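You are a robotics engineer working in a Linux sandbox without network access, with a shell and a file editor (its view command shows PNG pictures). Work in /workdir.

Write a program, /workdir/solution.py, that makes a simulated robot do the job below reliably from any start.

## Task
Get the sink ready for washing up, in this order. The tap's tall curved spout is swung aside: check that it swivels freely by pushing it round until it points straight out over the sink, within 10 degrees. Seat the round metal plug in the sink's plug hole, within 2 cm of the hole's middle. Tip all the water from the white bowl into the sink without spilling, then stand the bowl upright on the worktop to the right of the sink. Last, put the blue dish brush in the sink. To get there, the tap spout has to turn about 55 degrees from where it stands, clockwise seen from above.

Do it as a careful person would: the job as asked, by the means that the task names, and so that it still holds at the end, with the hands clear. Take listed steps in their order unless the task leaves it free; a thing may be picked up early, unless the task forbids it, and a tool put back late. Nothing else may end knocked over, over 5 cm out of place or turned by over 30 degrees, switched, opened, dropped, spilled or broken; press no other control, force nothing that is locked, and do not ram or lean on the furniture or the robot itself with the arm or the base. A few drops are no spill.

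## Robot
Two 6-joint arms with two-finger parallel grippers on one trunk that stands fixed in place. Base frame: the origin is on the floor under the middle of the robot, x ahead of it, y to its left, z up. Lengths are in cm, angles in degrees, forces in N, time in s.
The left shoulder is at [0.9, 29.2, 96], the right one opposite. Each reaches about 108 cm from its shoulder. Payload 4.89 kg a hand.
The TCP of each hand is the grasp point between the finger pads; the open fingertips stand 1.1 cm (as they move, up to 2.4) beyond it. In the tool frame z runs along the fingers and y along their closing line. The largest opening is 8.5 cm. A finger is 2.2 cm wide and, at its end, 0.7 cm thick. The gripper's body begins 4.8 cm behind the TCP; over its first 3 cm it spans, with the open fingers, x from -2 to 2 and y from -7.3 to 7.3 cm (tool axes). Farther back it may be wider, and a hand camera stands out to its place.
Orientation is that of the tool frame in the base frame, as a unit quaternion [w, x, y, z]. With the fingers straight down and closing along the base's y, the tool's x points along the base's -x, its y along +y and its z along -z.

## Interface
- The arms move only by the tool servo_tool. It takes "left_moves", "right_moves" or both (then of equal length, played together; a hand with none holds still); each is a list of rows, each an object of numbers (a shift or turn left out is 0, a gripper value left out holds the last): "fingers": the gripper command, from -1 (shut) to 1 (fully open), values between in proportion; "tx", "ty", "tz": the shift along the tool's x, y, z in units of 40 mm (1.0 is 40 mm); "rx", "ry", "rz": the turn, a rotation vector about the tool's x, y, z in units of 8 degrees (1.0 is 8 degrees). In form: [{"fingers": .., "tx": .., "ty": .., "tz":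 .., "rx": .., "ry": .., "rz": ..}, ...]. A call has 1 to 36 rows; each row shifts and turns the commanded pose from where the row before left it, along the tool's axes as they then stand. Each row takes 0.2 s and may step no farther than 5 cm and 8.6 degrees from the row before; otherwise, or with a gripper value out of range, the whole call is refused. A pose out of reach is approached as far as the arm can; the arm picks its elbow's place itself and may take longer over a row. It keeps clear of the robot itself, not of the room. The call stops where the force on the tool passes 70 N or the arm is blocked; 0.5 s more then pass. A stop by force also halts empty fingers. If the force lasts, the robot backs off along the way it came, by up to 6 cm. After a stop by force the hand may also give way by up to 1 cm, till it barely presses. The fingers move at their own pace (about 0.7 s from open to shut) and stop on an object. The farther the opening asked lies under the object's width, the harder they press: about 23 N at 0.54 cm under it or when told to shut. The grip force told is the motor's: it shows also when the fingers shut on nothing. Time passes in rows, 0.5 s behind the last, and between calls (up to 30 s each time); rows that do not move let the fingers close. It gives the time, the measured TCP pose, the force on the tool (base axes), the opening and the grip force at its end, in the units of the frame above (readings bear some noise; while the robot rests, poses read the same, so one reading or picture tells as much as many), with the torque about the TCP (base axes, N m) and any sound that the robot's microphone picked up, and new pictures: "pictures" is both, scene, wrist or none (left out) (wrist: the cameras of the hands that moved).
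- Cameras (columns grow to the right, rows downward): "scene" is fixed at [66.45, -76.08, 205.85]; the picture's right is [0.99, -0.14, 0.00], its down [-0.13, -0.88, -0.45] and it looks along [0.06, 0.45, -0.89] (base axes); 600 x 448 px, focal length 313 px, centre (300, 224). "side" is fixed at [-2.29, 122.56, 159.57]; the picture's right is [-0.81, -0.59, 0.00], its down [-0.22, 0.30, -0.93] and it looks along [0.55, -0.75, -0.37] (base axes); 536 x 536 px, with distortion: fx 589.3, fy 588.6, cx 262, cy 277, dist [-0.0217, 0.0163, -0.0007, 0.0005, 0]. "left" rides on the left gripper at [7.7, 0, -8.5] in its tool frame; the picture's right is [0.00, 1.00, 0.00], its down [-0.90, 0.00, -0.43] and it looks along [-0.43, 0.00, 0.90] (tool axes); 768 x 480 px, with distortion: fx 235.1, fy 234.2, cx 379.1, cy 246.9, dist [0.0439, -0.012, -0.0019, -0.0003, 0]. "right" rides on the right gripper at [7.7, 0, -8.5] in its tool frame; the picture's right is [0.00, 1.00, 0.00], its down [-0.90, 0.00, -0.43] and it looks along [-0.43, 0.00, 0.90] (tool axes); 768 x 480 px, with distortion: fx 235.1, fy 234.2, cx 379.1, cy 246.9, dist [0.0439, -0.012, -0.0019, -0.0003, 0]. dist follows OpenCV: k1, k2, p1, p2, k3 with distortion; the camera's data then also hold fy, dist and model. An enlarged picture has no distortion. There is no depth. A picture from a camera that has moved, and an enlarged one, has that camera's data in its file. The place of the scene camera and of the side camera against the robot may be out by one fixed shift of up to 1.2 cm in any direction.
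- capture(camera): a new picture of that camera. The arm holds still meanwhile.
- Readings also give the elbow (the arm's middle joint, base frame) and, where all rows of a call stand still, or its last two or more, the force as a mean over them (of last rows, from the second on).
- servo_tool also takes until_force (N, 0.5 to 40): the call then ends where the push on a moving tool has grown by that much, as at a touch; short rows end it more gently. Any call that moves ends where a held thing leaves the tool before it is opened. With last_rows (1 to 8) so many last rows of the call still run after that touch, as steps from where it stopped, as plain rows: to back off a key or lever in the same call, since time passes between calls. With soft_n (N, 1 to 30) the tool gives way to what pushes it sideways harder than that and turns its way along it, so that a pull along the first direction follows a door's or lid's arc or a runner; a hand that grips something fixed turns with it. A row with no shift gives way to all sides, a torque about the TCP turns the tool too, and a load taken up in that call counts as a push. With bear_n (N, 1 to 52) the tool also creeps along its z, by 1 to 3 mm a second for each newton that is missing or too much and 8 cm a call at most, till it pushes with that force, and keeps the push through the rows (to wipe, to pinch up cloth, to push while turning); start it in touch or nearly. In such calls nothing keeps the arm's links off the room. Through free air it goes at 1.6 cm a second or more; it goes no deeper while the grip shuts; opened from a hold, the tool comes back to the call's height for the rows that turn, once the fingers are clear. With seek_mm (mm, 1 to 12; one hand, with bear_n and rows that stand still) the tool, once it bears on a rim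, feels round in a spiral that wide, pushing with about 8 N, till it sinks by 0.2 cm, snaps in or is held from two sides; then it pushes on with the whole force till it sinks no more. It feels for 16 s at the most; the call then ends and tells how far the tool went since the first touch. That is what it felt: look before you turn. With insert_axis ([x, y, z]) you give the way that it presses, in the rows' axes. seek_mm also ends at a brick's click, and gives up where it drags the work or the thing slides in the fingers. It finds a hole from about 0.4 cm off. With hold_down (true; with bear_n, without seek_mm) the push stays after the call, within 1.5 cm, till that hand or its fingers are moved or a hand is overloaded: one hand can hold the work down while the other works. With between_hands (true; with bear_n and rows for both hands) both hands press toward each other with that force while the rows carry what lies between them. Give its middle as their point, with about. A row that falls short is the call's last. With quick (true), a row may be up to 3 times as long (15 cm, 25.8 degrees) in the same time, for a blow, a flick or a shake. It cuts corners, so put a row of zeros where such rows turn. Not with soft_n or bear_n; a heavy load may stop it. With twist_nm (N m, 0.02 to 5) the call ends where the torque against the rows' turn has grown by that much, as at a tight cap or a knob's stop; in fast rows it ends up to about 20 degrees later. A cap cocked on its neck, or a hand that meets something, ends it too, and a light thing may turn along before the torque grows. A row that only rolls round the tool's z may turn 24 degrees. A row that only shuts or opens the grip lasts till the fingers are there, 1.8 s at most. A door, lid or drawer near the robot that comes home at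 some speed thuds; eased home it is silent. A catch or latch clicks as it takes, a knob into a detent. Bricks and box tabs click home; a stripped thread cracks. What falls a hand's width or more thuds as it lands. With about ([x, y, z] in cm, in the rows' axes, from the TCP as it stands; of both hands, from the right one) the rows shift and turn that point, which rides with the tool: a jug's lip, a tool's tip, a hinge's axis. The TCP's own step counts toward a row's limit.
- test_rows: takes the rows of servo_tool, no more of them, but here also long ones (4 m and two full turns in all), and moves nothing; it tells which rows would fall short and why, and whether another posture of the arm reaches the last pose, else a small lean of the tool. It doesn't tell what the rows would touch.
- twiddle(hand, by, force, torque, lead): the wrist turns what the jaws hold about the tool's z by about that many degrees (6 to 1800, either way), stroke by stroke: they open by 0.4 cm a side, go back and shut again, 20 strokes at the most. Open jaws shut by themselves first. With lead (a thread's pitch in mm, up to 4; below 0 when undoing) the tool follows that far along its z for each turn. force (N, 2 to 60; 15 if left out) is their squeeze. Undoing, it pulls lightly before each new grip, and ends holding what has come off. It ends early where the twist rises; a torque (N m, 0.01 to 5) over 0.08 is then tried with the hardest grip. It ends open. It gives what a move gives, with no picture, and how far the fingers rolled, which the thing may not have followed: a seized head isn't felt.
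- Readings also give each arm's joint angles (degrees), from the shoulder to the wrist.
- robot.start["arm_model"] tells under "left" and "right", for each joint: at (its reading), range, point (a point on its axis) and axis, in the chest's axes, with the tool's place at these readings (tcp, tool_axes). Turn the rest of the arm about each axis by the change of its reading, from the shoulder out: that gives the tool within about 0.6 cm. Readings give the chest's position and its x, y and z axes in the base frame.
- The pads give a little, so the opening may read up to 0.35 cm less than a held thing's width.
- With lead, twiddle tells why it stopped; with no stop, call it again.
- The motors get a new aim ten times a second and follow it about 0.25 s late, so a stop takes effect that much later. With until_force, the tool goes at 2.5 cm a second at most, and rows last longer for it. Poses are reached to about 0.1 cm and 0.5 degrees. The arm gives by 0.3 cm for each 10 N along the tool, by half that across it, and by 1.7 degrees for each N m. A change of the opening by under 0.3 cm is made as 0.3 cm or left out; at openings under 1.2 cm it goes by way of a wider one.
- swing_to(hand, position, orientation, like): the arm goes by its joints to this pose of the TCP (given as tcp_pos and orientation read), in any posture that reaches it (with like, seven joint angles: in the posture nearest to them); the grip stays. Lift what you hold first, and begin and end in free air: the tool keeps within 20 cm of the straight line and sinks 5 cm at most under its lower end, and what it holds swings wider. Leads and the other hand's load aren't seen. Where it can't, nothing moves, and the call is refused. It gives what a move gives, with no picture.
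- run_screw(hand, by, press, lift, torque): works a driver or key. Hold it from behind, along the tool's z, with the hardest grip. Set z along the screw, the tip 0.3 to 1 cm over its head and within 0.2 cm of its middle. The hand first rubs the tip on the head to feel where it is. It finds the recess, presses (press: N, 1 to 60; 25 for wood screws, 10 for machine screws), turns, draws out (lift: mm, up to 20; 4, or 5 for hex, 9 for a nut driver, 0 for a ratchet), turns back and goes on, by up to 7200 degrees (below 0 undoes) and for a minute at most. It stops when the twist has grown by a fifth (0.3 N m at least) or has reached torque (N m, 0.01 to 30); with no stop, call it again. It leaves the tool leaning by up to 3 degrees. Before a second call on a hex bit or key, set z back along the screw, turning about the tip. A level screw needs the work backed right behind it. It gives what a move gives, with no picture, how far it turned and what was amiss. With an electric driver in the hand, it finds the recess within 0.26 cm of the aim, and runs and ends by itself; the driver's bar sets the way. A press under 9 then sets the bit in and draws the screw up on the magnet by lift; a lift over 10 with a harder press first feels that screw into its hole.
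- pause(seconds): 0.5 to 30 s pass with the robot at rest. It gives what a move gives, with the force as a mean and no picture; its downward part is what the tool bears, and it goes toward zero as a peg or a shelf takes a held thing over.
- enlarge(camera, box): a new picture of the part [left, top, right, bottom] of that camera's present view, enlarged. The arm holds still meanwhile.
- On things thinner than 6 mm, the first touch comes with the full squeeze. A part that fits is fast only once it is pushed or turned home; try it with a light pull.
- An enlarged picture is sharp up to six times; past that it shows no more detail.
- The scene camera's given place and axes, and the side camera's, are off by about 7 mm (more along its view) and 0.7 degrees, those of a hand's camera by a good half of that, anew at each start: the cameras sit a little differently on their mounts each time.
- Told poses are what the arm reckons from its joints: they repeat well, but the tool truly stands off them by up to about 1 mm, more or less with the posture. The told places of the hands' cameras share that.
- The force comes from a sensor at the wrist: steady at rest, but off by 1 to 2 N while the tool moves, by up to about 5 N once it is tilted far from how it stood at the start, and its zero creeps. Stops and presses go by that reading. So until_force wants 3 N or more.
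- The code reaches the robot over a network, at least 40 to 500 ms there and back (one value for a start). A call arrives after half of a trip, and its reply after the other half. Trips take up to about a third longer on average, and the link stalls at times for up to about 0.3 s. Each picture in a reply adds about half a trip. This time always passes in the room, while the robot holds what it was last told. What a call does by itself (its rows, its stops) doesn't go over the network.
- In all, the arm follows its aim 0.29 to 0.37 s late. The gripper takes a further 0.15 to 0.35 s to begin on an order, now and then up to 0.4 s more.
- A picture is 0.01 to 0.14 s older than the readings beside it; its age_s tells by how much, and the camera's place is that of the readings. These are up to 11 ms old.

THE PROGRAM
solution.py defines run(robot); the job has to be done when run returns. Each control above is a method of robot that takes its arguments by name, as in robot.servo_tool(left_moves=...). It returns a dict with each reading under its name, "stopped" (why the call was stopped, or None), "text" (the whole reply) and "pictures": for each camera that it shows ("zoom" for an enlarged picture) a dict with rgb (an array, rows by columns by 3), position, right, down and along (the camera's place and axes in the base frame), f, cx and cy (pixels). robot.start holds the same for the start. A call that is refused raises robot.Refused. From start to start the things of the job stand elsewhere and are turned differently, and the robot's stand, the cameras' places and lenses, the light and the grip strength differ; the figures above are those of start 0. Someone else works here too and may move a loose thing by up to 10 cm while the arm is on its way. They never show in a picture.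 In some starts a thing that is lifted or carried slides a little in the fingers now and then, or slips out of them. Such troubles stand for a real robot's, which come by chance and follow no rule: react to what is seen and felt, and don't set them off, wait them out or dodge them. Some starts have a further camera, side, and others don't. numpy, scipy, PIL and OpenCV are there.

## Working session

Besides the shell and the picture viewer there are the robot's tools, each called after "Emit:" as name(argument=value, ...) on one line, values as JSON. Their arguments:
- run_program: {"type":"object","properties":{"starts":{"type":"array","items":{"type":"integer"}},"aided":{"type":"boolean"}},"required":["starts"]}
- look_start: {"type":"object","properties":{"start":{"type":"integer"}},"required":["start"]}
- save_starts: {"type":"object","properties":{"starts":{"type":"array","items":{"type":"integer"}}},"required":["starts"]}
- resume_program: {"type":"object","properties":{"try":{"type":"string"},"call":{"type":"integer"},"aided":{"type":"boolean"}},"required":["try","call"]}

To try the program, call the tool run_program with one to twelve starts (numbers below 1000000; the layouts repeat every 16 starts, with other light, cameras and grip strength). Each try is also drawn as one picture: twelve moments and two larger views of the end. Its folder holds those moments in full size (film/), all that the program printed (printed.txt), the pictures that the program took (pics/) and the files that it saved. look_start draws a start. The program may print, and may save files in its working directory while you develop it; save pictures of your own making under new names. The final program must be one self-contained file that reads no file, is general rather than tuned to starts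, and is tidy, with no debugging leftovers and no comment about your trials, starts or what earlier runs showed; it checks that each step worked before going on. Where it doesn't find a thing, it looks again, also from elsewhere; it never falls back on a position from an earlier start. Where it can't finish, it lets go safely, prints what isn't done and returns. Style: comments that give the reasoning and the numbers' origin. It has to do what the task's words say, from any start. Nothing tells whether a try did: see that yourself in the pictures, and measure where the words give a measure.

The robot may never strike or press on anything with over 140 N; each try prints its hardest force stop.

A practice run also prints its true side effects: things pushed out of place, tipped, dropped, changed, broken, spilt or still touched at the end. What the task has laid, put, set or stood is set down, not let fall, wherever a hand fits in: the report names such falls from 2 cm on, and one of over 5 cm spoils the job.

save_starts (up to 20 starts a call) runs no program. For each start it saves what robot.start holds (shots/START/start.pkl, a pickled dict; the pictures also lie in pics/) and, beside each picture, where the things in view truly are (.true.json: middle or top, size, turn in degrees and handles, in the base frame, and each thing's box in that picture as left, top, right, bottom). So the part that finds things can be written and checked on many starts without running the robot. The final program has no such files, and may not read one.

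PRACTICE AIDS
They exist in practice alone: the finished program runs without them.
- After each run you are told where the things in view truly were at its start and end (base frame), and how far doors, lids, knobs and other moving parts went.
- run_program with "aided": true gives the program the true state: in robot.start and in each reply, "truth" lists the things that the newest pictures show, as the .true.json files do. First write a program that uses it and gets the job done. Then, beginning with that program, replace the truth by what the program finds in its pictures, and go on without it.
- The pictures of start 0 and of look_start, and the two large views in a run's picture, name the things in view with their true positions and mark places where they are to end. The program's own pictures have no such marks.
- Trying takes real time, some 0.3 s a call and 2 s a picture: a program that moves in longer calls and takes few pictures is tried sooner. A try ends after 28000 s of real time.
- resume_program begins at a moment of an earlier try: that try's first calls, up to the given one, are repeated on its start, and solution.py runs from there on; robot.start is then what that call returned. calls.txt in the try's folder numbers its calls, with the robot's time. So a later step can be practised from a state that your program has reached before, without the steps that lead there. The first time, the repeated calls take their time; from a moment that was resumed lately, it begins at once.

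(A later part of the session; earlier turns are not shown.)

Emit:
run_program(starts=[6], aided=true)

```text
start 6: the program ran to its end; ended at 337 s after 113 calls; force stops 0; side effects: suds bowl tipped; suds bowl was dropped, not set down; picture: runs/008_start6/film.png
truly, at the start (base frame, cm): tap spout middle [108.3, 13.6, 118.2], turned to 55.0 degrees (shut 0.0, open 60.0); plug middle [83.9, -24.5, 92.3], turned 97.0 degrees; kitchen sink plug hole top [92.3, 20.0, 74.0], turned -90.0 degrees; washing-up bowl middle [75.4, 69.8, 95.2], turned 9.0 degrees; sink bowl middle [89.5, 20.0, 75.2], turned -90.0 degrees; right worktop top [88.8, -47.3, 91.0], turned -90.0 degrees; dish brush middle [73.6, -39.7, 93.0], turned 13.0 degrees; sink bowl inside top [89.3, 20.0, 74.0], turned -90.0 degrees
truly, at the end (base frame, cm): tap spout middle [105.0, 20.1, 118.2], turned to -1.0 degrees (shut 0.0, open 60.0); plug middle [92.3, 20.6, 75.3], turned -157.0 degrees; kitchen sink plug hole top [92.3, 20.0, 74.0], turned -90.0 degrees; washing-up bowl middle [88.3, 35.7, 80.2], turned -145.0 degrees; sink bowl middle [89.5, 20.0, 75.2], turned -90.0 degrees; right worktop top [88.8, -47.3, 91.0], turned -90.0 degrees; dish brush middle [62.3, 6.6, 93.0], turned 89.0 degrees; sink bowl inside top [89.3, 20.0, 74.0], turned -90.0 degrees
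truly, parts that move: tap spout turns from 0 (shut) to 60 (open) degrees: 55 at the start, -1 to 55 on the way, -1 at the end; tap lever turns from 0 (shut) to 40 (open) degrees: -0 at the start, -0 to -0 on the way, -0 at the end; top drawer slides from 0 (shut) to 475 (open) mm: 0 at the start, 0 to 0 on the way, 0 at the end; second drawer slides from 0 (shut) to 475 (open) mm: 0 at the start, 0 to 0 on the way, 0 at the end
Taking it up anew: the bowl slipped out of the fingers
Not done: the bowl isn't to be found
```

```bash
cd /workdir && cut -c1-250 runs/008_start6/log.txt | grep -v "^    route" | head -150
```

```text
    #1 t=2 l rows=1  at=[ 34.1  18.5 134. ] e=0.01/0.1 F=[0.3, 0.1, 0.1] gap=8.51 gf=0.1  
    #2 t=2 r rows=1  at=[ 36.1 -14.3 132. ] e=0.02/0.0 F=[-0.1, -0.2, 0.1] gap=8.51 gf=0.0  
    #3 t=7 r rows=18  at=[ 35. -56. 126.] e=0.05/0.1 F=[0.0, 0.4, 0.1] gap=8.51 gf=0.1  
    #4 t=10 l rows=13  at=[ 62.  20. 128.] e=0.04/0.3 F=[-0.3, 0.2, 0.4] gap=8.51 gf=0.1  
    #5 look left shift=[ 0.45  0.09 -0.17] n=1 tap spout:[108.3, 13.6, 118.2]/55.0/ plug:[83.9, -24.5, 92.3]/97.0/0 washing-up bowl:[75.4, 69.8, 95.2]/9.0/0 dish brush:[73.6, -39.7, 93.0]/13.0/0
  find_sink view5 -> <[92.03 20.   91.12] 0> q=[0.81] 1.2s
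  spot bowl view5 -> <[75.33 70.1  90.72] 0> q=[0.78] 0.6s
  spot plug view5 -> <[ 83.68 -24.3   91.12] 0> q=[0.81] 0.7s
  spot brush view5 -> <[ 73.18 -39.55  91.12] 12> q=[0.66] 0.4s
  spot_bottle view5 -> None q=[0.44] 0.2s
> straighten_spout 
    #6 t=18 l rows=20  at=[ 76.   46.  122.1] e=0.07/0.2 F=[-1.9, -0.3, 0.9] gap=8.51 gf=0.0  
    #7 look left shift=[ 0.46  0.11 -0.13] n=2 tap spout:[108.3, 13.6, 118.2]/55.0/ plug:[83.9, -24.5, 92.3]/97.0/0 washing-up bowl:[75.4, 69.8, 95.2]/9.0/0 dish brush:[73.6, -39.7, 93.0]/13.0/0
    #8 t=22 l rows=17  at=[ 76.   16.1 122.2] e=0.11/0.3 F=[-0.5, 0.5, 1.2] gap=8.51 gf=0.1  
    #9 look left shift=[ 0.47  0.09 -0.14] n=3 tap spout:[108.3, 13.6, 118.2]/55.0/ plug:[83.9, -24.5, 92.3]/97.0/0 washing-up bowl:[75.4, 69.8, 95.2]/9.0/0 dish brush:[73.6, -39.7, 93.0]/13.0/0
  measure_spout  -> 55.50 q=[0.93, 0.95] 0.2s
> park 
    #10 t=29 l rows=28  at=[ 35.  56. 126.] e=0.05/0.3 F=[0.2, 0.5, -0.3] gap=8.51 gf=0.1  
    #11 t=37 r rows=36  at=[ 95.1  -5.5 117.5] e=0.08/0.3 F=[3.0, -1.4, 2.1] gap=8.51 gf=0.1  
    #12 t=38 r rows=1  at=[ 95.1  -5.6 117.5] e=0.08/0.3 F=[2.8, -1.5, 2.2] gap=8.51 gf=0.0  
    #13 t=40 r rows=1  at=[ 95.2  -5.5 117.5] e=0.03/0.1 F=[3.1, -0.9, 1.9] gap=0.0 gf=17.0  
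    #14 t=42 r rows=9  at=[103.5  -0.7 114.9] e=0.09/0.1 F=[2.9, -1.0, 2.2] gap=0.0 gf=16.6  
    #15 t=52 r rows=34 {'until_force': 15.0} at=[ 93.8  17.6 114.9] e=0.04/0.1 F=[4.3, -1.9, 2.0] gap=0.0 gf=12.9  
    #16 t=53 r rows=5  at=[ 95.3  15.  114.9] e=0.05/0.1 F=[2.7, -0.6, 1.8] gap=0.0 gf=17.1  
    #17 t=55 r rows=7  at=[ 86.9  10.2 117.5] e=0.03/0.2 F=[3.9, -0.9, 1.9] gap=0.0 gf=17.3  
    #18 t=57 r rows=1  at=[ 86.9  10.2 117.5] e=0.03/0.3 F=[3.7, -1.4, 1.9] gap=8.51 gf=0.1  
> straighten_spout 
> park 
    #19 t=65 r rows=36  at=[ 35.1 -55.8 126. ] e=0.03/0.3 F=[-0.1, 0.2, -0.4] gap=8.51 gf=0.1  
    #20 t=66 r rows=3  at=[ 35. -56. 126.] e=0.08/0.4 F=[0.4, -0.1, -0.1] gap=8.51 gf=0.0  
    #21 t=71 l rows=22  at=[ 76.   46.1 122.2] e=0.09/0.1 F=[-2.0, 0.4, 1.0] gap=8.51 gf=0.0  
    #22 look left shift=[ 0.47  0.11 -0.12] n=4 tap spout:[105.0, 20.1, 118.2]/-1.0/ plug:[83.9, -24.5, 92.3]/97.0/0 washing-up bowl:[75.4, 69.8, 95.2]/9.0/0 dish brush:[73.6, -39.7, 93.0]/13.0/0
    #23 t=76 l rows=17  at=[ 76.   16.  122.1] e=0.06/0.2 F=[-0.6, 0.9, 1.1] gap=8.51 gf=0.0  
    #24 look left shift=[ 0.47  0.09 -0.14] n=5 tap spout:[105.0, 20.1, 118.2]/-1.0/ plug:[83.9, -24.5, 92.3]/97.0/0 washing-up bowl:[75.4, 69.8, 95.2]/9.0/0 dish brush:[73.6, -39.7, 93.0]/13.0/0
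  measure_spout  -> -1.50 q=[0.93, 0.95] 0.2s
    #25 t=81 l rows=20  at=[88.1 20.1 87.1] e=0.11/0.4 F=[0.0, 1.0, 0.2] gap=8.51 gf=0.1  
    #26 look left shift=[ 0.47  0.09 -0.14] n=6 tap spout:[105.0, 20.1, 118.2]/-1.0/ plug:[83.9, -24.5, 92.3]/97.0/0 washing-up bowl:[75.4, 69.8, 95.2]/9.0/0 dish brush:[73.6, -39.7, 93.0]/13.0/0
  find_hole view26 <<run_path>.Kitchen object at 0x7ff13044e510> -> [92.07 20.11 74.12] q=[0.92] 0.0s
  find_hole  -> True q=[0.92] 0.1s
> park 
    #27 t=89 l rows=36  at=[ 35.  56. 126.] e=0.07/0.1 F=[1.1, -0.2, -0.6] gap=8.51 gf=0.1  
    #28 t=94 r rows=21  at=[ 65.1 -29.9 130.1] e=0.07/0.1 F=[0.0, -0.3, -0.1] gap=8.51 gf=0.1  
    #29 look right shift=[-0.64  0.22  0.59] n=1 tap spout:[105.0, 20.1, 118.2]/-1.0/ plug:[83.9, -24.5, 92.3]/97.0/0 washing-up bowl:[75.4, 69.8, 95.2]/9.0/0 dish brush:[73.6, -39.7, 93.0]/13.0/0
  spot_bottle view29 -> None q=[0.74] 0.2s
  spot plug view29 -> <[ 83.48 -24.35  91.12] 0> q=[0.75] 0.7s
  spot brush view29 -> <[ 73.03 -39.55  91.12] 12> q=[0.8] 0.1s
> seat_plug 
  best_way left plug <[ 83.48 -24.35  91.12] 0> list24 -> Way(left lean=34 start=<[ 83.48 -24.35  91.12] -30> goal=<[92.07 20.11 74.12] 60> room=1.0) q=[] 0.2s
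  best_way left plug <[ 66.03 -16.    91.12] 0> list24 -> Way(left lean=26 start=<[ 66.03 -16.    91.12] -30> goal=<[92.07 20.11 74.12] 60> room=3.5) q=[] 0.3s
  best_way right plug <[ 83.48 -24.35  91.12] 0> list24 -> Way(right lean=0 start=<[ 83.48 -24.35  91.12] 0> goal=<[ 66.03 -16.    91.12] 15> room=3.5) q=[] 0.1s
  best_way left plug <[ 83.48 -24.35  91.12] 0> list24 -> Way(left lean=34 start=<[ 83.48 -24.35  91.12] -30> goal=<[ 66.03 -16.    91.12] -30> room=3.5) q=[] 0.1s
  relay plug <[ 83.48 -24.35  91.12] 0> list8 list24 -> Way(right lean=0 start=<[ 83.48 -24.35  91.12] 0> goal=<[ 66.03 -16.    91.12] 15> room=3.5) q=[] 0.5s
> pick plug Way(right lean=0 start=<[ 83.48 -24.35  91.12] 0> goal=<[ 66.03 -16.    91.12] 15> room=3.5)
    #30 t=100 r rows=19  at=[ 83.5 -24.3 102.8] e=0.10/0.4 F=[-0.1, -0.5, -0.2] gap=8.51 gf=0.0  
    #31 look right shift=[-0.62  0.22  0.6 ] n=2 tap spout:[105.0, 20.1, 118.2]/-1.0/ plug:[83.9, -24.5, 92.3]/97.0/0 washing-up bowl:[75.4, 69.8, 95.2]/9.0/0 dish brush:[73.6, -39.7, 93.0]/13.0/0
  spot plug view31 [ 83.48 -24.35  91.12] 14.00 -> <[ 83.68 -24.4   91.12] 0> q=[0.72] 0.0s
    #32 t=102 r rows=1  at=[ 83.5 -24.3 102.8] e=0.08/0.2 F=[-0.3, 0.1, -1.0] gap=4.41 gf=0.1  
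    #33 t=103 r rows=3  at=[ 83.7 -24.4  99.8] e=0.06/0.3 F=[0.2, -0.1, 0.2] gap=4.41 gf=0.1  
    #34 t=106 r rows=10 {'until_force': 5.0} at=[ 83.7 -24.4  96.3] e=0.07/0.2 F=[-0.4, -0.2, 0.1] gap=4.41 gf=0.0  
    #35 t=108 r rows=9 {'until_force': 5.0} at=[ 83.7 -24.4  94.7] e=0.07/0.2 F=[-0.4, -0.4, -0.3] gap=4.41 gf=0.1  
    #36 t=110 r rows=1  at=[ 83.7 -24.4  94.8] e=0.06/0.2 F=[-0.5, -0.6, 0.4] gap=2.09 gf=21.0  
    #37 t=113 r rows=9  at=[ 83.7 -24.4  98.8] e=0.03/0.3 F=[-0.6, 0.0, -1.5] gap=2.09 gf=20.8  
> place plug Way(right lean=0 start=<[ 83.48 -24.35  91.12] 0> goal=<[ 66.03 -16.    91.12] 15> room=3.5) <[ 66.03 -16.    91.12] 15>
    #38 t=117 r rows=16  at=[ 66.1 -16.   98.7] e=0.09/0.1 F=[0.0, -0.4, -0.4] gap=2.09 gf=20.9  
    #39 t=120 r rows=10 {'until_force': 5.0} at=[ 66.1 -16.   95.8] e=0.07/0.1 F=[-0.3, -0.3, -0.4] gap=2.09 gf=20.8  
    #40 t=122 r rows=16 {'until_force': 5.0} at=[ 66.1 -16.   94.8] e=1.97/0.1 F=[-0.7, -0.3, 1.1] gap=2.09 gf=21.3 SHORT stopped in row 9 (right hand): the force on the tool changed by as much as was asked; the commanded pose now lies on the row's l
    #41 t=124 r rows=1  at=[ 66.1 -16.   94.8] e=0.00/0.0 F=[-0.1, 0.0, 0.0] gap=4.45 gf=0.1  
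    #42 t=126 r rows=10  at=[ 66.1 -16.  102.7] e=0.05/0.0 F=[0.0, -0.3, -0.5] gap=4.45 gf=0.1  
    #43 t=128 r rows=1  at=[ 66.1 -16.  102.8] e=0.05/0.0 F=[-0.2, -0.4, -0.9] gap=8.47 gf=0.0  
    #44 look right shift=[-0.62  0.22  0.59] n=3 tap spout:[105.0, 20.1, 118.2]/-1.0/ plug:[66.3, -15.9, 92.3]/112.0/0 washing-up bowl:[75.4, 69.8, 95.2]/9.0/0 dish brush:[73.6, -39.7, 93.0]/13.0/0
  spot plug view44 [ 66.03 -16.    91.12] 14.00 -> <[ 65.98 -15.85  91.12] 0> q=[0.85] 0.1s
> seat_plug 
  best_way left plug <[ 65.98 -15.85  91.12] 0> list24 -> Way(left lean=26 start=<[ 65.98 -15.85  91.12] -30> goal=<[92.07 20.11 74.12] 60> room=3.5) q=[] 0.3s
> pick plug Way(left lean=26 start=<[ 65.98 -15.85  91.12] -30> goal=<[92.07 20.11 74.12] 60> room=3.5)
> park 
    #45 t=135 r rows=27  at=[ 35.  -56.1 125.9] e=0.11/0.3 F=[-0.1, 0.0, -0.6] gap=8.47 gf=0.0  
    #46 t=143 l rows=36  at=[ 62.3 -13.7 101.8] e=0.10/0.4 F=[-0.6, 0.9, 0.3] gap=8.51 gf=0.0  
    #47 look left shift=[ 0.47  0.09 -0.14] n=7 tap spout:[105.0, 20.1, 118.2]/-1.0/ plug:[66.3, -15.9, 92.3]/112.0/0 washing-up bowl:[75.4, 69.8, 95.2]/9.0/0 dish brush:[73.6, -39.7, 93.0]/13.0/0
  spot plug view47 [ 65.98 -15.85  91.12] 14.00 -> <[ 65.93 -15.6   91.12] 0> q=[0.77] 0.0s
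    #48 t=145 l rows=1  at=[ 62.3 -13.7 101.8] e=0.10/0.4 F=[-0.4, 1.0, 0.3] gap=4.41 gf=0.0  
    #49 t=146 l rows=3  at=[ 63.4 -14.1  99.1] e=0.12/0.4 F=[-0.3, 0.5, 0.3] gap=4.41 gf=0.0  
    #50 t=149 l rows=10 {'until_force': 5.0} at=[ 64.7 -14.8  95.9] e=0.16/0.4 F=[-0.2, 0.9, 0.6] gap=4.41 gf=0.1  
    #51 t=152 l rows=9 {'until_force': 5.0} at=[ 65.3 -15.1  94.6] e=0.17/0.4 F=[-0.5, 0.5, 0.4] gap=4.41 gf=0.0  
    #52 t=154 l rows=1  at=[ 65.3 -15.1  94.6] e=0.17/0.4 F=[-0.1, 0.5, 0.1] gap=2.01 gf=20.8  
    #53 t=156 l rows=9  at=[ 65.3 -15.2  98.5] e=0.15/0.4 F=[0.2, 0.5, -0.6] gap=2.01 gf=21.7  
> place plug Way(left lean=26 start=<[ 65.98 -15.85  91.12] -30> goal=<[92.07 20.11 74.12] 60> room=3.5) <[92.07 20.11 74.12] 60>
    #54 t=164 l rows=34  at=[91.6 19.6 81.6] e=0.14/0.1 F=[1.4, 0.0, 0.0] gap=2.01 gf=20.1  
    #55 t=166 l rows=10 {'until_force': 5.0} at=[91.7 19.6 78.6] e=0.14/0.1 F=[1.2, 0.7, -0.1] gap=2.01 gf=21.0  
    #56 t=169 l rows=16 {'until_force': 5.0} at=[91.7 19.7 77.6] e=1.93/0.1 F=[1.9, 0.3, 0.9] gap=2.01 gf=21.0 SHORT stopped in row 9 (left hand): the force on the tool changed by as much as was asked; the commanded pose now lies on the row's line, a
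    #57 t=170 l rows=1  at=[91.7 19.7 77.6] e=0.00/0.0 F=[1.5, 0.2, 0.1] gap=4.41 gf=0.1  
    #58 t=173 l rows=10  at=[89.9 16.6 84.6] e=0.12/0.0 F=[1.4, 0.1, -1.0] gap=4.41 gf=0.1  
    #59 t=174 l rows=1  at=[89.9 16.6 84.8] e=0.06/0.0 F=[1.4, 0.0, -0.8] gap=8.51 gf=0.1  
    #60 look left shift=[ 0.47  0.09 -0.14] n=7 tap spout:[105.0, 20.1, 118.2]/-1.0/ plug:[92.3, 20.6, 75.3]/-157.0/0 washing-up bowl:[75.4, 69.8, 95.2]/9.0/0 dish brush:[73.6, -39.7, 93.0]/13.0/0
  spot plug view60 [92.07 20.11 74.12] 14.00 -> <[91.93 20.2  74.12] 0> q=[0.89] 0.0s
> seat_plug 
    #61 t=181 l rows=27  at=[88.  19.9 87.1] e=0.09/0.3 F=[-0.1, 0.5, 0.1] gap=8.51 gf=0.1  
    #62 look left shift=[ 0.47  0.09 -0.14] n=7 tap spout:[105.0, 20.1, 118.2]/-1.0/ plug:[92.3, 20.6, 75.3]/-157.0/0 washing-up bowl:[75.4, 69.8, 95.2]/9.0/0 dish brush:[73.6, -39.7, 93.0]/13.0/0
> make_room 
> park 
    #63 t=189 l rows=36  at=[ 35.   55.9 126. ] e=0.09/0.3 F=[0.7, 0.4, -0.6] gap=8.51 gf=0.0  
    #64 t=194 r rows=21  at=[ 64.9 -29.9 130. ] e=0.20/0.4 F=[-0.2, -0.2, -0.7] gap=8.47 gf=0.1  
    #65 look right shift=[-0.62  0.22  0.59] n=4 tap spout:[105.0, 20.1, 118.2]/-1.0/ plug:[92.3, 20.6, 75.3]/-157.0/0 washing-up bowl:[75.4, 69.8, 95.2]/9.0/0 dish brush:[73.6, -39.7, 93.0]/13.0/0
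  spot_bottle view65 -> None q=[0.74] 0.2s
  spot brush view65 -> <[ 73.03 -39.55  91.12] 12> q=[0.8] 0.1s
  best_way left brush <[ 73.03 -39.55  91.12] 12> list12 -> None q=[] 0.0s
  best_way left brush <[ 73.03 -39.55  91.12] 12> list12 -> None q=[] 0.0s
  best_way left brush <[ 73.03 -39.55  91.12] 12> list12 -> None q=[] 0.0s
  best_way left brush <[ 73.03 -39.55  91.12] 12> list12 -> None q=[] 0.0s
  best_way left brush <[ 73.03 -39.55  91.12] 12> list12 -> None q=[] 0.0s
  best_way left brush <[ 73.03 -39.55  91.12] 12> list12 -> None q=[] 0.0s
  best_way left brush <[62.53  6.   91.12] 90> list12 -> Way(left lean=0 start=<[62.53  6.   91.12] 90> goal=<[82.53 20.   74.12] 90> room=3.4) q=[] 0.0s
  best_way right brush <[ 73.03 -39.55  91.12] 12> [<[62.53  6.   91.12] 90>] -> Way(right lean=0 start=<[ 73.03 -39.55  91.12] 12> goal=<[62.53  6.   91.12] 90> room=3.5) q=[] 0.0s
  best_way left brush <[ 73.03 -39.55  91.12] 12> [<[62.53  6.   91.12] 90>] -> None q=[] 0.0s
  relay brush <[ 73.03 -39.55  91.12] 12> [[<[62.53  6.   91.12] 90>],[<[62.53  6.   91.12] -90>],[<[62.53  1.   91.12] 90>],[<[62.53  1.   91.12] -90>]] list12 -> Way(right lean=0 start=<[ 73.03 -39.55  91.12] 12> goal=<[62.53  6.   91.12] 90> room=
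> pick brush Way(right lean=0 start=<[ 73.03 -39.55  91.12] 12> goal=<[62.53  6.   91.12] 90> room=3.5)
    #66 t=198 r rows=17  at=[ 69.5 -40.2 104. ] e=0.22/0.2 F=[-0.4, 0.2, 0.4] gap=8.47 gf=0.1  
    #67 look right shift=[-0.61  0.22  0.59] n=5 tap spout:[105.0, 20.1, 118.2]/-1.0/ plug:[92.3, 20.6, 75.3]/-157.0/0 washing-up bowl:[75.4, 69.8, 95.2]/9.0/0 dish brush:[73.6, -39.7, 93.0]/13.0/0
  spot brush view67 [ 73.03 -39.55  91.12] 14.00 -> <[ 73.08 -39.75  91.12] 12> q=[0.91] 0.1s
    #68 t=200 r rows=1  at=[ 69.5 -40.2 104. ] e=0.22/0.2 F=[-0.2, -0.2, 0.2] gap=5.02 gf=0.1  
    #69 t=202 r rows=3  at=[ 69.6 -40.4 101. ] e=0.22/0.2 F=[-0.4, 0.4, 0.4] gap=5.02 gf=0.0  
    #70 t=205 r rows=15 {'until_force': 5.0} at=[ 69.5 -40.4  95.6] e=0.25/0.2 F=[-0.2, -0.2, 0.2] gap=5.02 gf=0.1  
    #71 t=208 r rows=9 {'until_force': 5.0} at=[ 69.6 -40.3  94.1] e=0.22/0.2 F=[-0.2, -0.7, 0.0] gap=5.02 gf=0.0  
    #72 t=209 r rows=1  at=[ 69.6 -40.3  94.1] e=0.22/0.2 F=[0.0, -0.5, 0.2] gap=2.43 gf=20.9  
    #73 t=212 r rows=9  at=[ 69.5 -40.3  98.1] e=0.24/0.3 F=[-0.4, -0.6, -1.4] gap=2.43 gf=20.9  
> place brush Way(right lean=0 start=<[ 73.03 -39.55  91.12] 12> goal=<[62.53  6.   91.12] 90> room=3.5) <[62.53  6.   91.12] 90>
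    #74 t=218 r rows=28  at=[62.3  2.5 98.2] e=0.27/0.3 F=[-0.2, -0.6, -0.9] gap=2.43 gf=20.8  
    #75 t=221 r rows=10 {'until_force': 5.0} at=[62.2  2.6 95.2] e=0.34/0.3 F=[0.3, -0.4, -0.7] gap=2.43 gf=20.6  
    #76 t=223 r rows=17 {'until_force': 5.0} at=[62.4  2.5 94.1] e=1.90/0.3 F=[-0.1, -0.2, 0.5] gap=2.43 gf=21.4 SHORT stopped in row 10 (right hand): the force on the tool changed by as much as was asked; the commanded pose now lies on the row's lin
    #77 t=225 r rows=1  at=[62.4  2.6 94.1] e=0.01/0.0 F=[0.0, -0.2, -0.2] gap=5.02 gf=0.2  
    #78 t=228 r rows=12  at=[ 62.3   2.6 104. ] e=0.10/0.0 F=[-0.1, -0.5, -1.0] gap=4.98 gf=0.1  
    #79 t=229 r rows=1  at=[ 62.3   2.6 104. ] e=0.11/0.5 F=[-0.6, 0.1, -0.6] gap=8.51 gf=0.0  
    #80 look right shift=[-0.6   0.2   0.59] n=6 tap spout:[105.0, 20.1, 118.2]/-1.0/ plug:[92.3, 20.6, 75.3]/-157.0/0 washing-up bowl:[75.4, 69.8, 95.2]/9.0/0 dish brush:[62.3, 6.6, 93.0]/89.0/4
  spot brush view80 [62.53  6.   91.12] 14.00 -> <[62.23  6.25 91.12] 89> q=[0.89] 0.1s
> make_room 
    #81 t=234 r rows=23  at=[ 65.  -30.  130.1] e=0.04/0.2 F=[0.1, 0.5, -1.1] gap=8.51 gf=0.0  
    #82 look right shift=[-0.61  0.19  0.59] n=7 tap spout:[105.0, 20.1, 118.2]/-1.0/ plug:[92.3, 20.6, 75.3]/-157.0/0 washing-up bowl:[75.4, 69.8, 95.2]/9.0/0 dish brush:[62.3, 6.6, 93.0]/89.0/4
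  spot_bottle view82 -> None q=[0.74] 0.2s
  spot brush view82 -> <[62.28  6.65 91.12] 89> q=[0.86] 0.1s
  best_way left brush <[62.28  6.65 91.12] 89> list12 -> Way(left lean=0 start=<[62.28  6.65 91.12] 89> goal=<[82.53 20.   74.12] 90> room=3.4) q=[] 0.0s
> empty_bowl 
  best_pour  -> [<[-8.52  0.    4.72] -90>,[-100,-11.00,5]] q=[] 0.1s
  best_way left bowl <[75.33 70.1  90.72] 0> list24 [<[-8.52  0.    4.72] -90>] -> Way(left lean=37 start=<[75.33 70.1  90.72] 30> goal=<[ 73.03 -22.    91.12] -30> room=3.5) q=[] 0.0s
> pick bowl Way(left lean=37 start=<[75.33 70.1  90.72] 30> goal=<[ 73.03 -22.    91.12] -30> room=3.5)
> park 
    #83 t=240 r rows=21  at=[ 35.  -56.1 125.9] e=0.15/0.6 F=[-0.3, -0.1, -0.1] gap=8.51 gf=0.0  
    #84 t=247 l rows=30  at=[ 62.8  62.8 103.6] e=0.17/0.5 F=[0.4, 0.4, 0.3] gap=8.51 gf=0.1  
    #85 look left shift=[ 0.47  0.09 -0.14] n=7 tap spout:[105.0, 20.1, 118.2]/-1.0/ plug:[92.3, 20.6, 75.3]/-157.0/0 washing-up bowl:[75.4, 69.8, 95.2]/9.0/0 dish brush:[62.3, 6.6, 93.0]/89.0/4
  spot bowl view85 [75.33 70.1  90.72] 14.00 -> <[75.38 70.   90.92] 0> q=[0.65] 0.1s
    #86 t=249 l rows=1  at=[ 62.8  62.8 103.6] e=0.17/0.5 F=[0.5, 0.4, 0.2] gap=4.52 gf=0.0  
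    #87 t=250 l rows=3  at=[ 64.4  63.5 101.4] e=0.21/0.5 F=[0.0, 0.4, 0.5] gap=4.52 gf=0.1  
```

View /workdir/runs/008_start6/film.png

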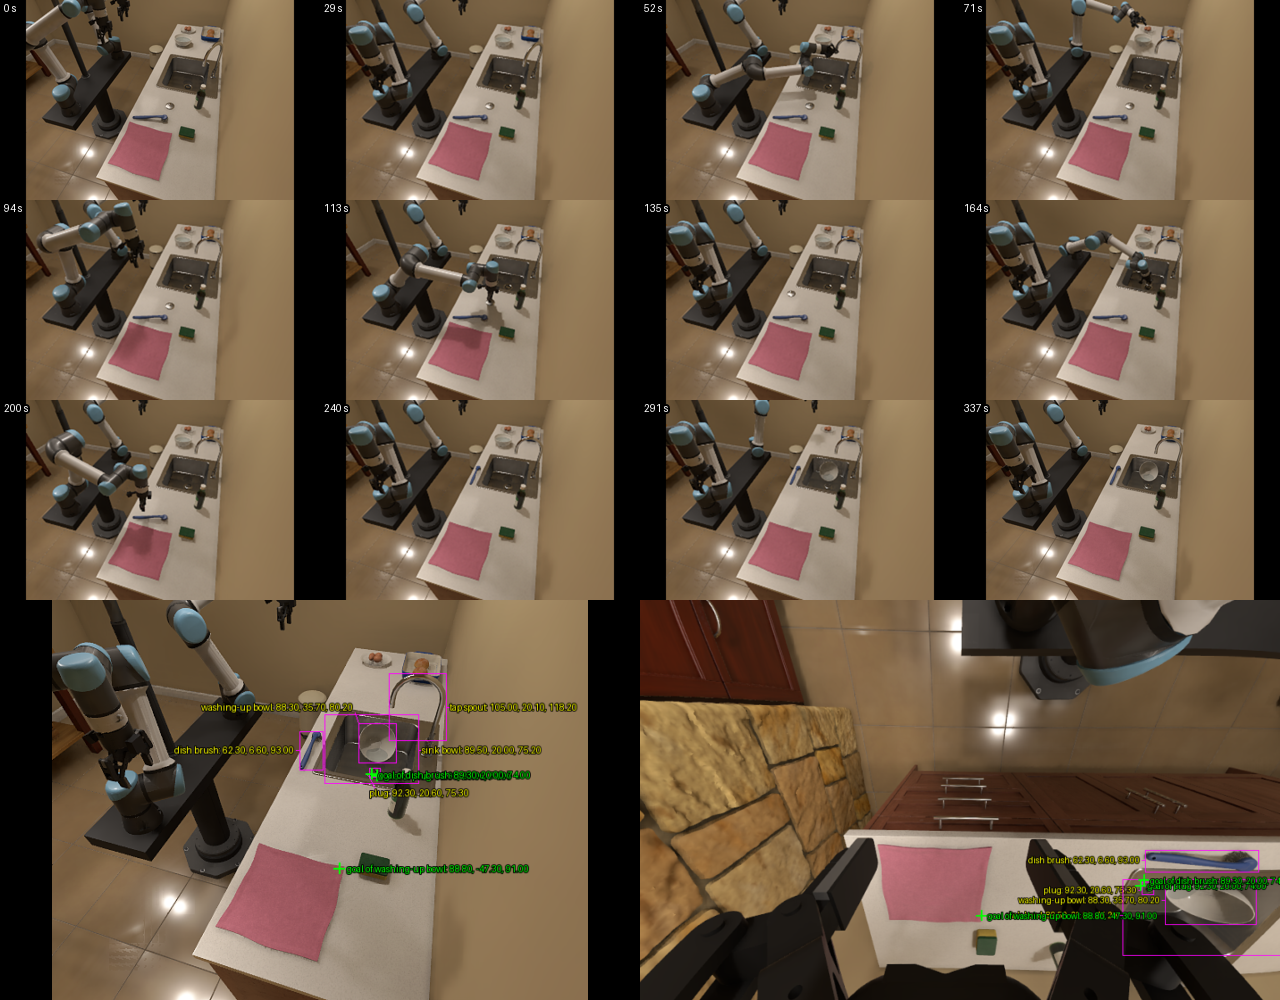

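```bash
cd /workdir && ls && cut -c1-250 runs/008_start6/log.txt | grep -v "^    route" | tail -n +140
```

```text
build.py
d7.py
exp1.py
exp2.py
exp3.py
exp4.py
exp5.py
exphand.py
explib.py
mock.py
mont.py
my
pics
runs
shots
solution.py
src
start0
t1.py
t2.py
t3.py
t4.py
t5.py
t_b.py
t_f.py
t_plan.py
t_plan2.py
t_v.py
tools.py
vt.py
> empty_bowl 
  best_pour  -> [<[-8.52  0.    4.72] -90>,[-100,-11.00,5]] q=[] 0.1s
  best_way left bowl <[75.33 70.1  90.72] 0> list24 [<[-8.52  0.    4.72] -90>] -> Way(left lean=37 start=<[75.33 70.1  90.72] 30> goal=<[ 73.03 -22.    91.12] -30> room=3.5) q=[] 0.0s
> pick bowl Way(left lean=37 start=<[75.33 70.1  90.72] 30> goal=<[ 73.03 -22.    91.12] -30> room=3.5)
> park 
    #83 t=240 r rows=21  at=[ 35.  -56.1 125.9] e=0.15/0.6 F=[-0.3, -0.1, -0.1] gap=8.51 gf=0.0  
    #84 t=247 l rows=30  at=[ 62.8  62.8 103.6] e=0.17/0.5 F=[0.4, 0.4, 0.3] gap=8.51 gf=0.1  
    #85 look left shift=[ 0.47  0.09 -0.14] n=7 tap spout:[105.0, 20.1, 118.2]/-1.0/ plug:[92.3, 20.6, 75.3]/-157.0/0 washing-up bowl:[75.4, 69.8, 95.2]/9.0/0 dish brush:[62.3, 6.6, 93.0]/89.0/4
  spot bowl view85 [75.33 70.1  90.72] 14.00 -> <[75.38 70.   90.92] 0> q=[0.65] 0.1s
    #86 t=249 l rows=1  at=[ 62.8  62.8 103.6] e=0.17/0.5 F=[0.5, 0.4, 0.2] gap=4.52 gf=0.0  
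    #87 t=250 l rows=3  at=[ 64.4  63.5 101.4] e=0.21/0.5 F=[0.0, 0.4, 0.5] gap=4.52 gf=0.1  
    #88 t=254 l rows=15 {'until_force': 5.0} at=[67.4 65.1 97. ] e=0.30/0.5 F=[0.0, 0.4, 0.7] gap=4.52 gf=0.2  
    #89 t=256 l rows=9 {'until_force': 5.0} at=[68.1 65.6 95.8] e=0.26/0.5 F=[0.9, 0.5, 0.8] gap=4.52 gf=0.1  
    #90 t=258 l rows=1  at=[68.2 65.6 95.9] e=0.35/0.3 F=[1.3, 0.9, 3.0] gap=1.79 gf=16.2  
    #91 t=260 l rows=9  at=[68.  65.6 99.7] e=0.27/0.4 F=[0.8, 0.8, -8.4] gap=2.85 gf=12.9  
    #92 t=267 l rows=30  at=[ 72.2  57.  102.9] e=0.26/0.7 F=[-0.5, 0.7, -11.2] gap=3.27 gf=17.1  
    #93 t=273 l rows=26  at=[84.2 43.2 98.7] e=0.13/0.7 F=[-0.7, 0.5, -11.3] gap=3.31 gf=16.9  
!! Taking it up anew: the bowl slipped out of the fingers
> recover 
    #94 t=276 l rows=1  at=[84.1 43.1 98.7] e=0.18/0.4 F=[-0.9, 0.4, 0.2] gap=4.52 gf=0.1  heard: thud
    #95 t=279 l rows=12  at=[ 85.1  49.1 106.6] e=0.23/0.5 F=[-0.7, 0.1, -0.4] gap=4.52 gf=0.1  
    #96 t=280 l rows=1  at=[ 85.1  49.1 106.6] e=0.23/0.5 F=[-0.7, 0.0, -0.3] gap=8.51 gf=0.0  
> empty_bowl 
  best_pour  -> [<[-8.52  0.    4.72] -90>,[-100,-11.00,5]] q=[] 0.2s
    #97 t=285 l rows=20  at=[ 69.8  19.9 120.7] e=0.49/0.4 F=[0.2, 0.4, -0.2] gap=8.51 gf=0.0  
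    #98 look left shift=[ 0.47  0.09 -0.14] n=7 tap spout:[105.0, 20.1, 118.2]/-1.0/ plug:[92.3, 20.6, 75.3]/-157.0/0 washing-up bowl:[88.3, 35.7, 80.3]/-145.0/46 dish brush:[62.3, 6.6, 93.0]/89.0/4
  spot bowl view98 -> None q=[0.13] 0.8s
    #99 t=292 l rows=24  at=[ 65.2  65.  128.3] e=0.20/0.5 F=[0.9, 0.0, -0.1] gap=8.51 gf=0.0  
    #100 look left shift=[ 0.47  0.09 -0.14] n=7 tap spout:[105.0, 20.1, 118.2]/-1.0/ plug:[92.3, 20.6, 75.3]/-157.0/0 washing-up bowl:[88.3, 35.7, 80.3]/-145.0/46 dish brush:[62.3, 6.6, 93.0]/89.0/4
  spot bowl view100 -> None q=[0.28] 0.7s
    #101 t=299 l rows=31  at=[ 70.   -0.  121.1] e=0.09/0.3 F=[0.1, 0.8, -0.4] gap=8.51 gf=0.2  
    #102 look left shift=[ 0.47  0.09 -0.14] n=7 tap spout:[105.0, 20.1, 118.2]/-1.0/ plug:[92.3, 20.6, 75.3]/-157.0/0 washing-up bowl:[88.3, 35.7, 80.3]/-145.0/46 dish brush:[62.3, 6.6, 93.0]/89.0/4
  spot bowl view102 -> None q=[0.11] 0.8s
    #103 t=308 l rows=36  at=[ 74.2  81.9 123.3] e=0.30/0.5 F=[0.1, 0.6, 0.0] gap=8.51 gf=0.1  
    #104 t=309 l rows=2  at=[ 74.2  81.9 123.3] e=0.31/0.5 F=[0.1, 0.3, 0.1] gap=8.51 gf=0.1  
    #105 look left shift=[ 0.47  0.09 -0.14] n=7 tap spout:[105.0, 20.1, 118.2]/-1.0/ plug:[92.3, 20.6, 75.3]/-157.0/0 washing-up bowl:[88.3, 35.7, 80.2]/-145.0/46 dish brush:[62.3, 6.6, 93.0]/89.0/4
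  spot bowl view105 -> None q=[0.13] 0.7s
> park 
    #106 t=316 l rows=24  at=[ 35.1  56.  126.1] e=0.10/0.1 F=[0.8, 0.7, -0.8] gap=8.51 gf=0.2  
    #107 t=321 r rows=21  at=[ 64.9 -29.9 130.1] e=0.11/0.2 F=[0.1, -0.4, -0.5] gap=8.51 gf=0.1  
    #108 look right shift=[-0.61  0.19  0.59] n=7 tap spout:[105.0, 20.1, 118.2]/-1.0/ plug:[92.3, 20.6, 75.3]/-157.0/0 washing-up bowl:[88.3, 35.7, 80.2]/-145.0/46 dish brush:[62.3, 6.6, 93.0]/89.0/4
  spot bowl view108 -> None q=[0.1] 0.7s
    #109 t=325 r rows=15  at=[ 74.   -9.9 123.1] e=0.13/0.2 F=[0.2, -0.1, -0.1] gap=8.51 gf=0.2  
    #110 look right shift=[-0.61  0.19  0.59] n=7 tap spout:[105.0, 20.1, 118.2]/-1.0/ plug:[92.3, 20.6, 75.3]/-157.0/0 washing-up bowl:[88.3, 35.7, 80.2]/-145.0/46 dish brush:[62.3, 6.6, 93.0]/89.0/4
  spot bowl view110 -> None q=[0.15] 0.7s
    #111 t=331 r rows=20  at=[ 74.  -45.9 123.1] e=0.13/0.3 F=[-0.5, 0.1, -0.7] gap=8.51 gf=0.0  
    #112 look right shift=[-0.61  0.19  0.59] n=7 tap spout:[105.0, 20.1, 118.2]/-1.0/ plug:[92.3, 20.6, 75.3]/-157.0/0 washing-up bowl:[88.3, 35.7, 80.2]/-145.0/46 dish brush:[62.3, 6.6, 93.0]/89.0/4
  spot bowl view112 -> None q=[0.11] 0.7s
!! Not done: the bowl isn't to be found
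> recover 
> park 
    #113 t=337 r rows=21  at=[ 35.  -56.  125.8] e=0.22/0.7 F=[-0.1, -0.2, -0.1] gap=8.51 gf=0.1  
```

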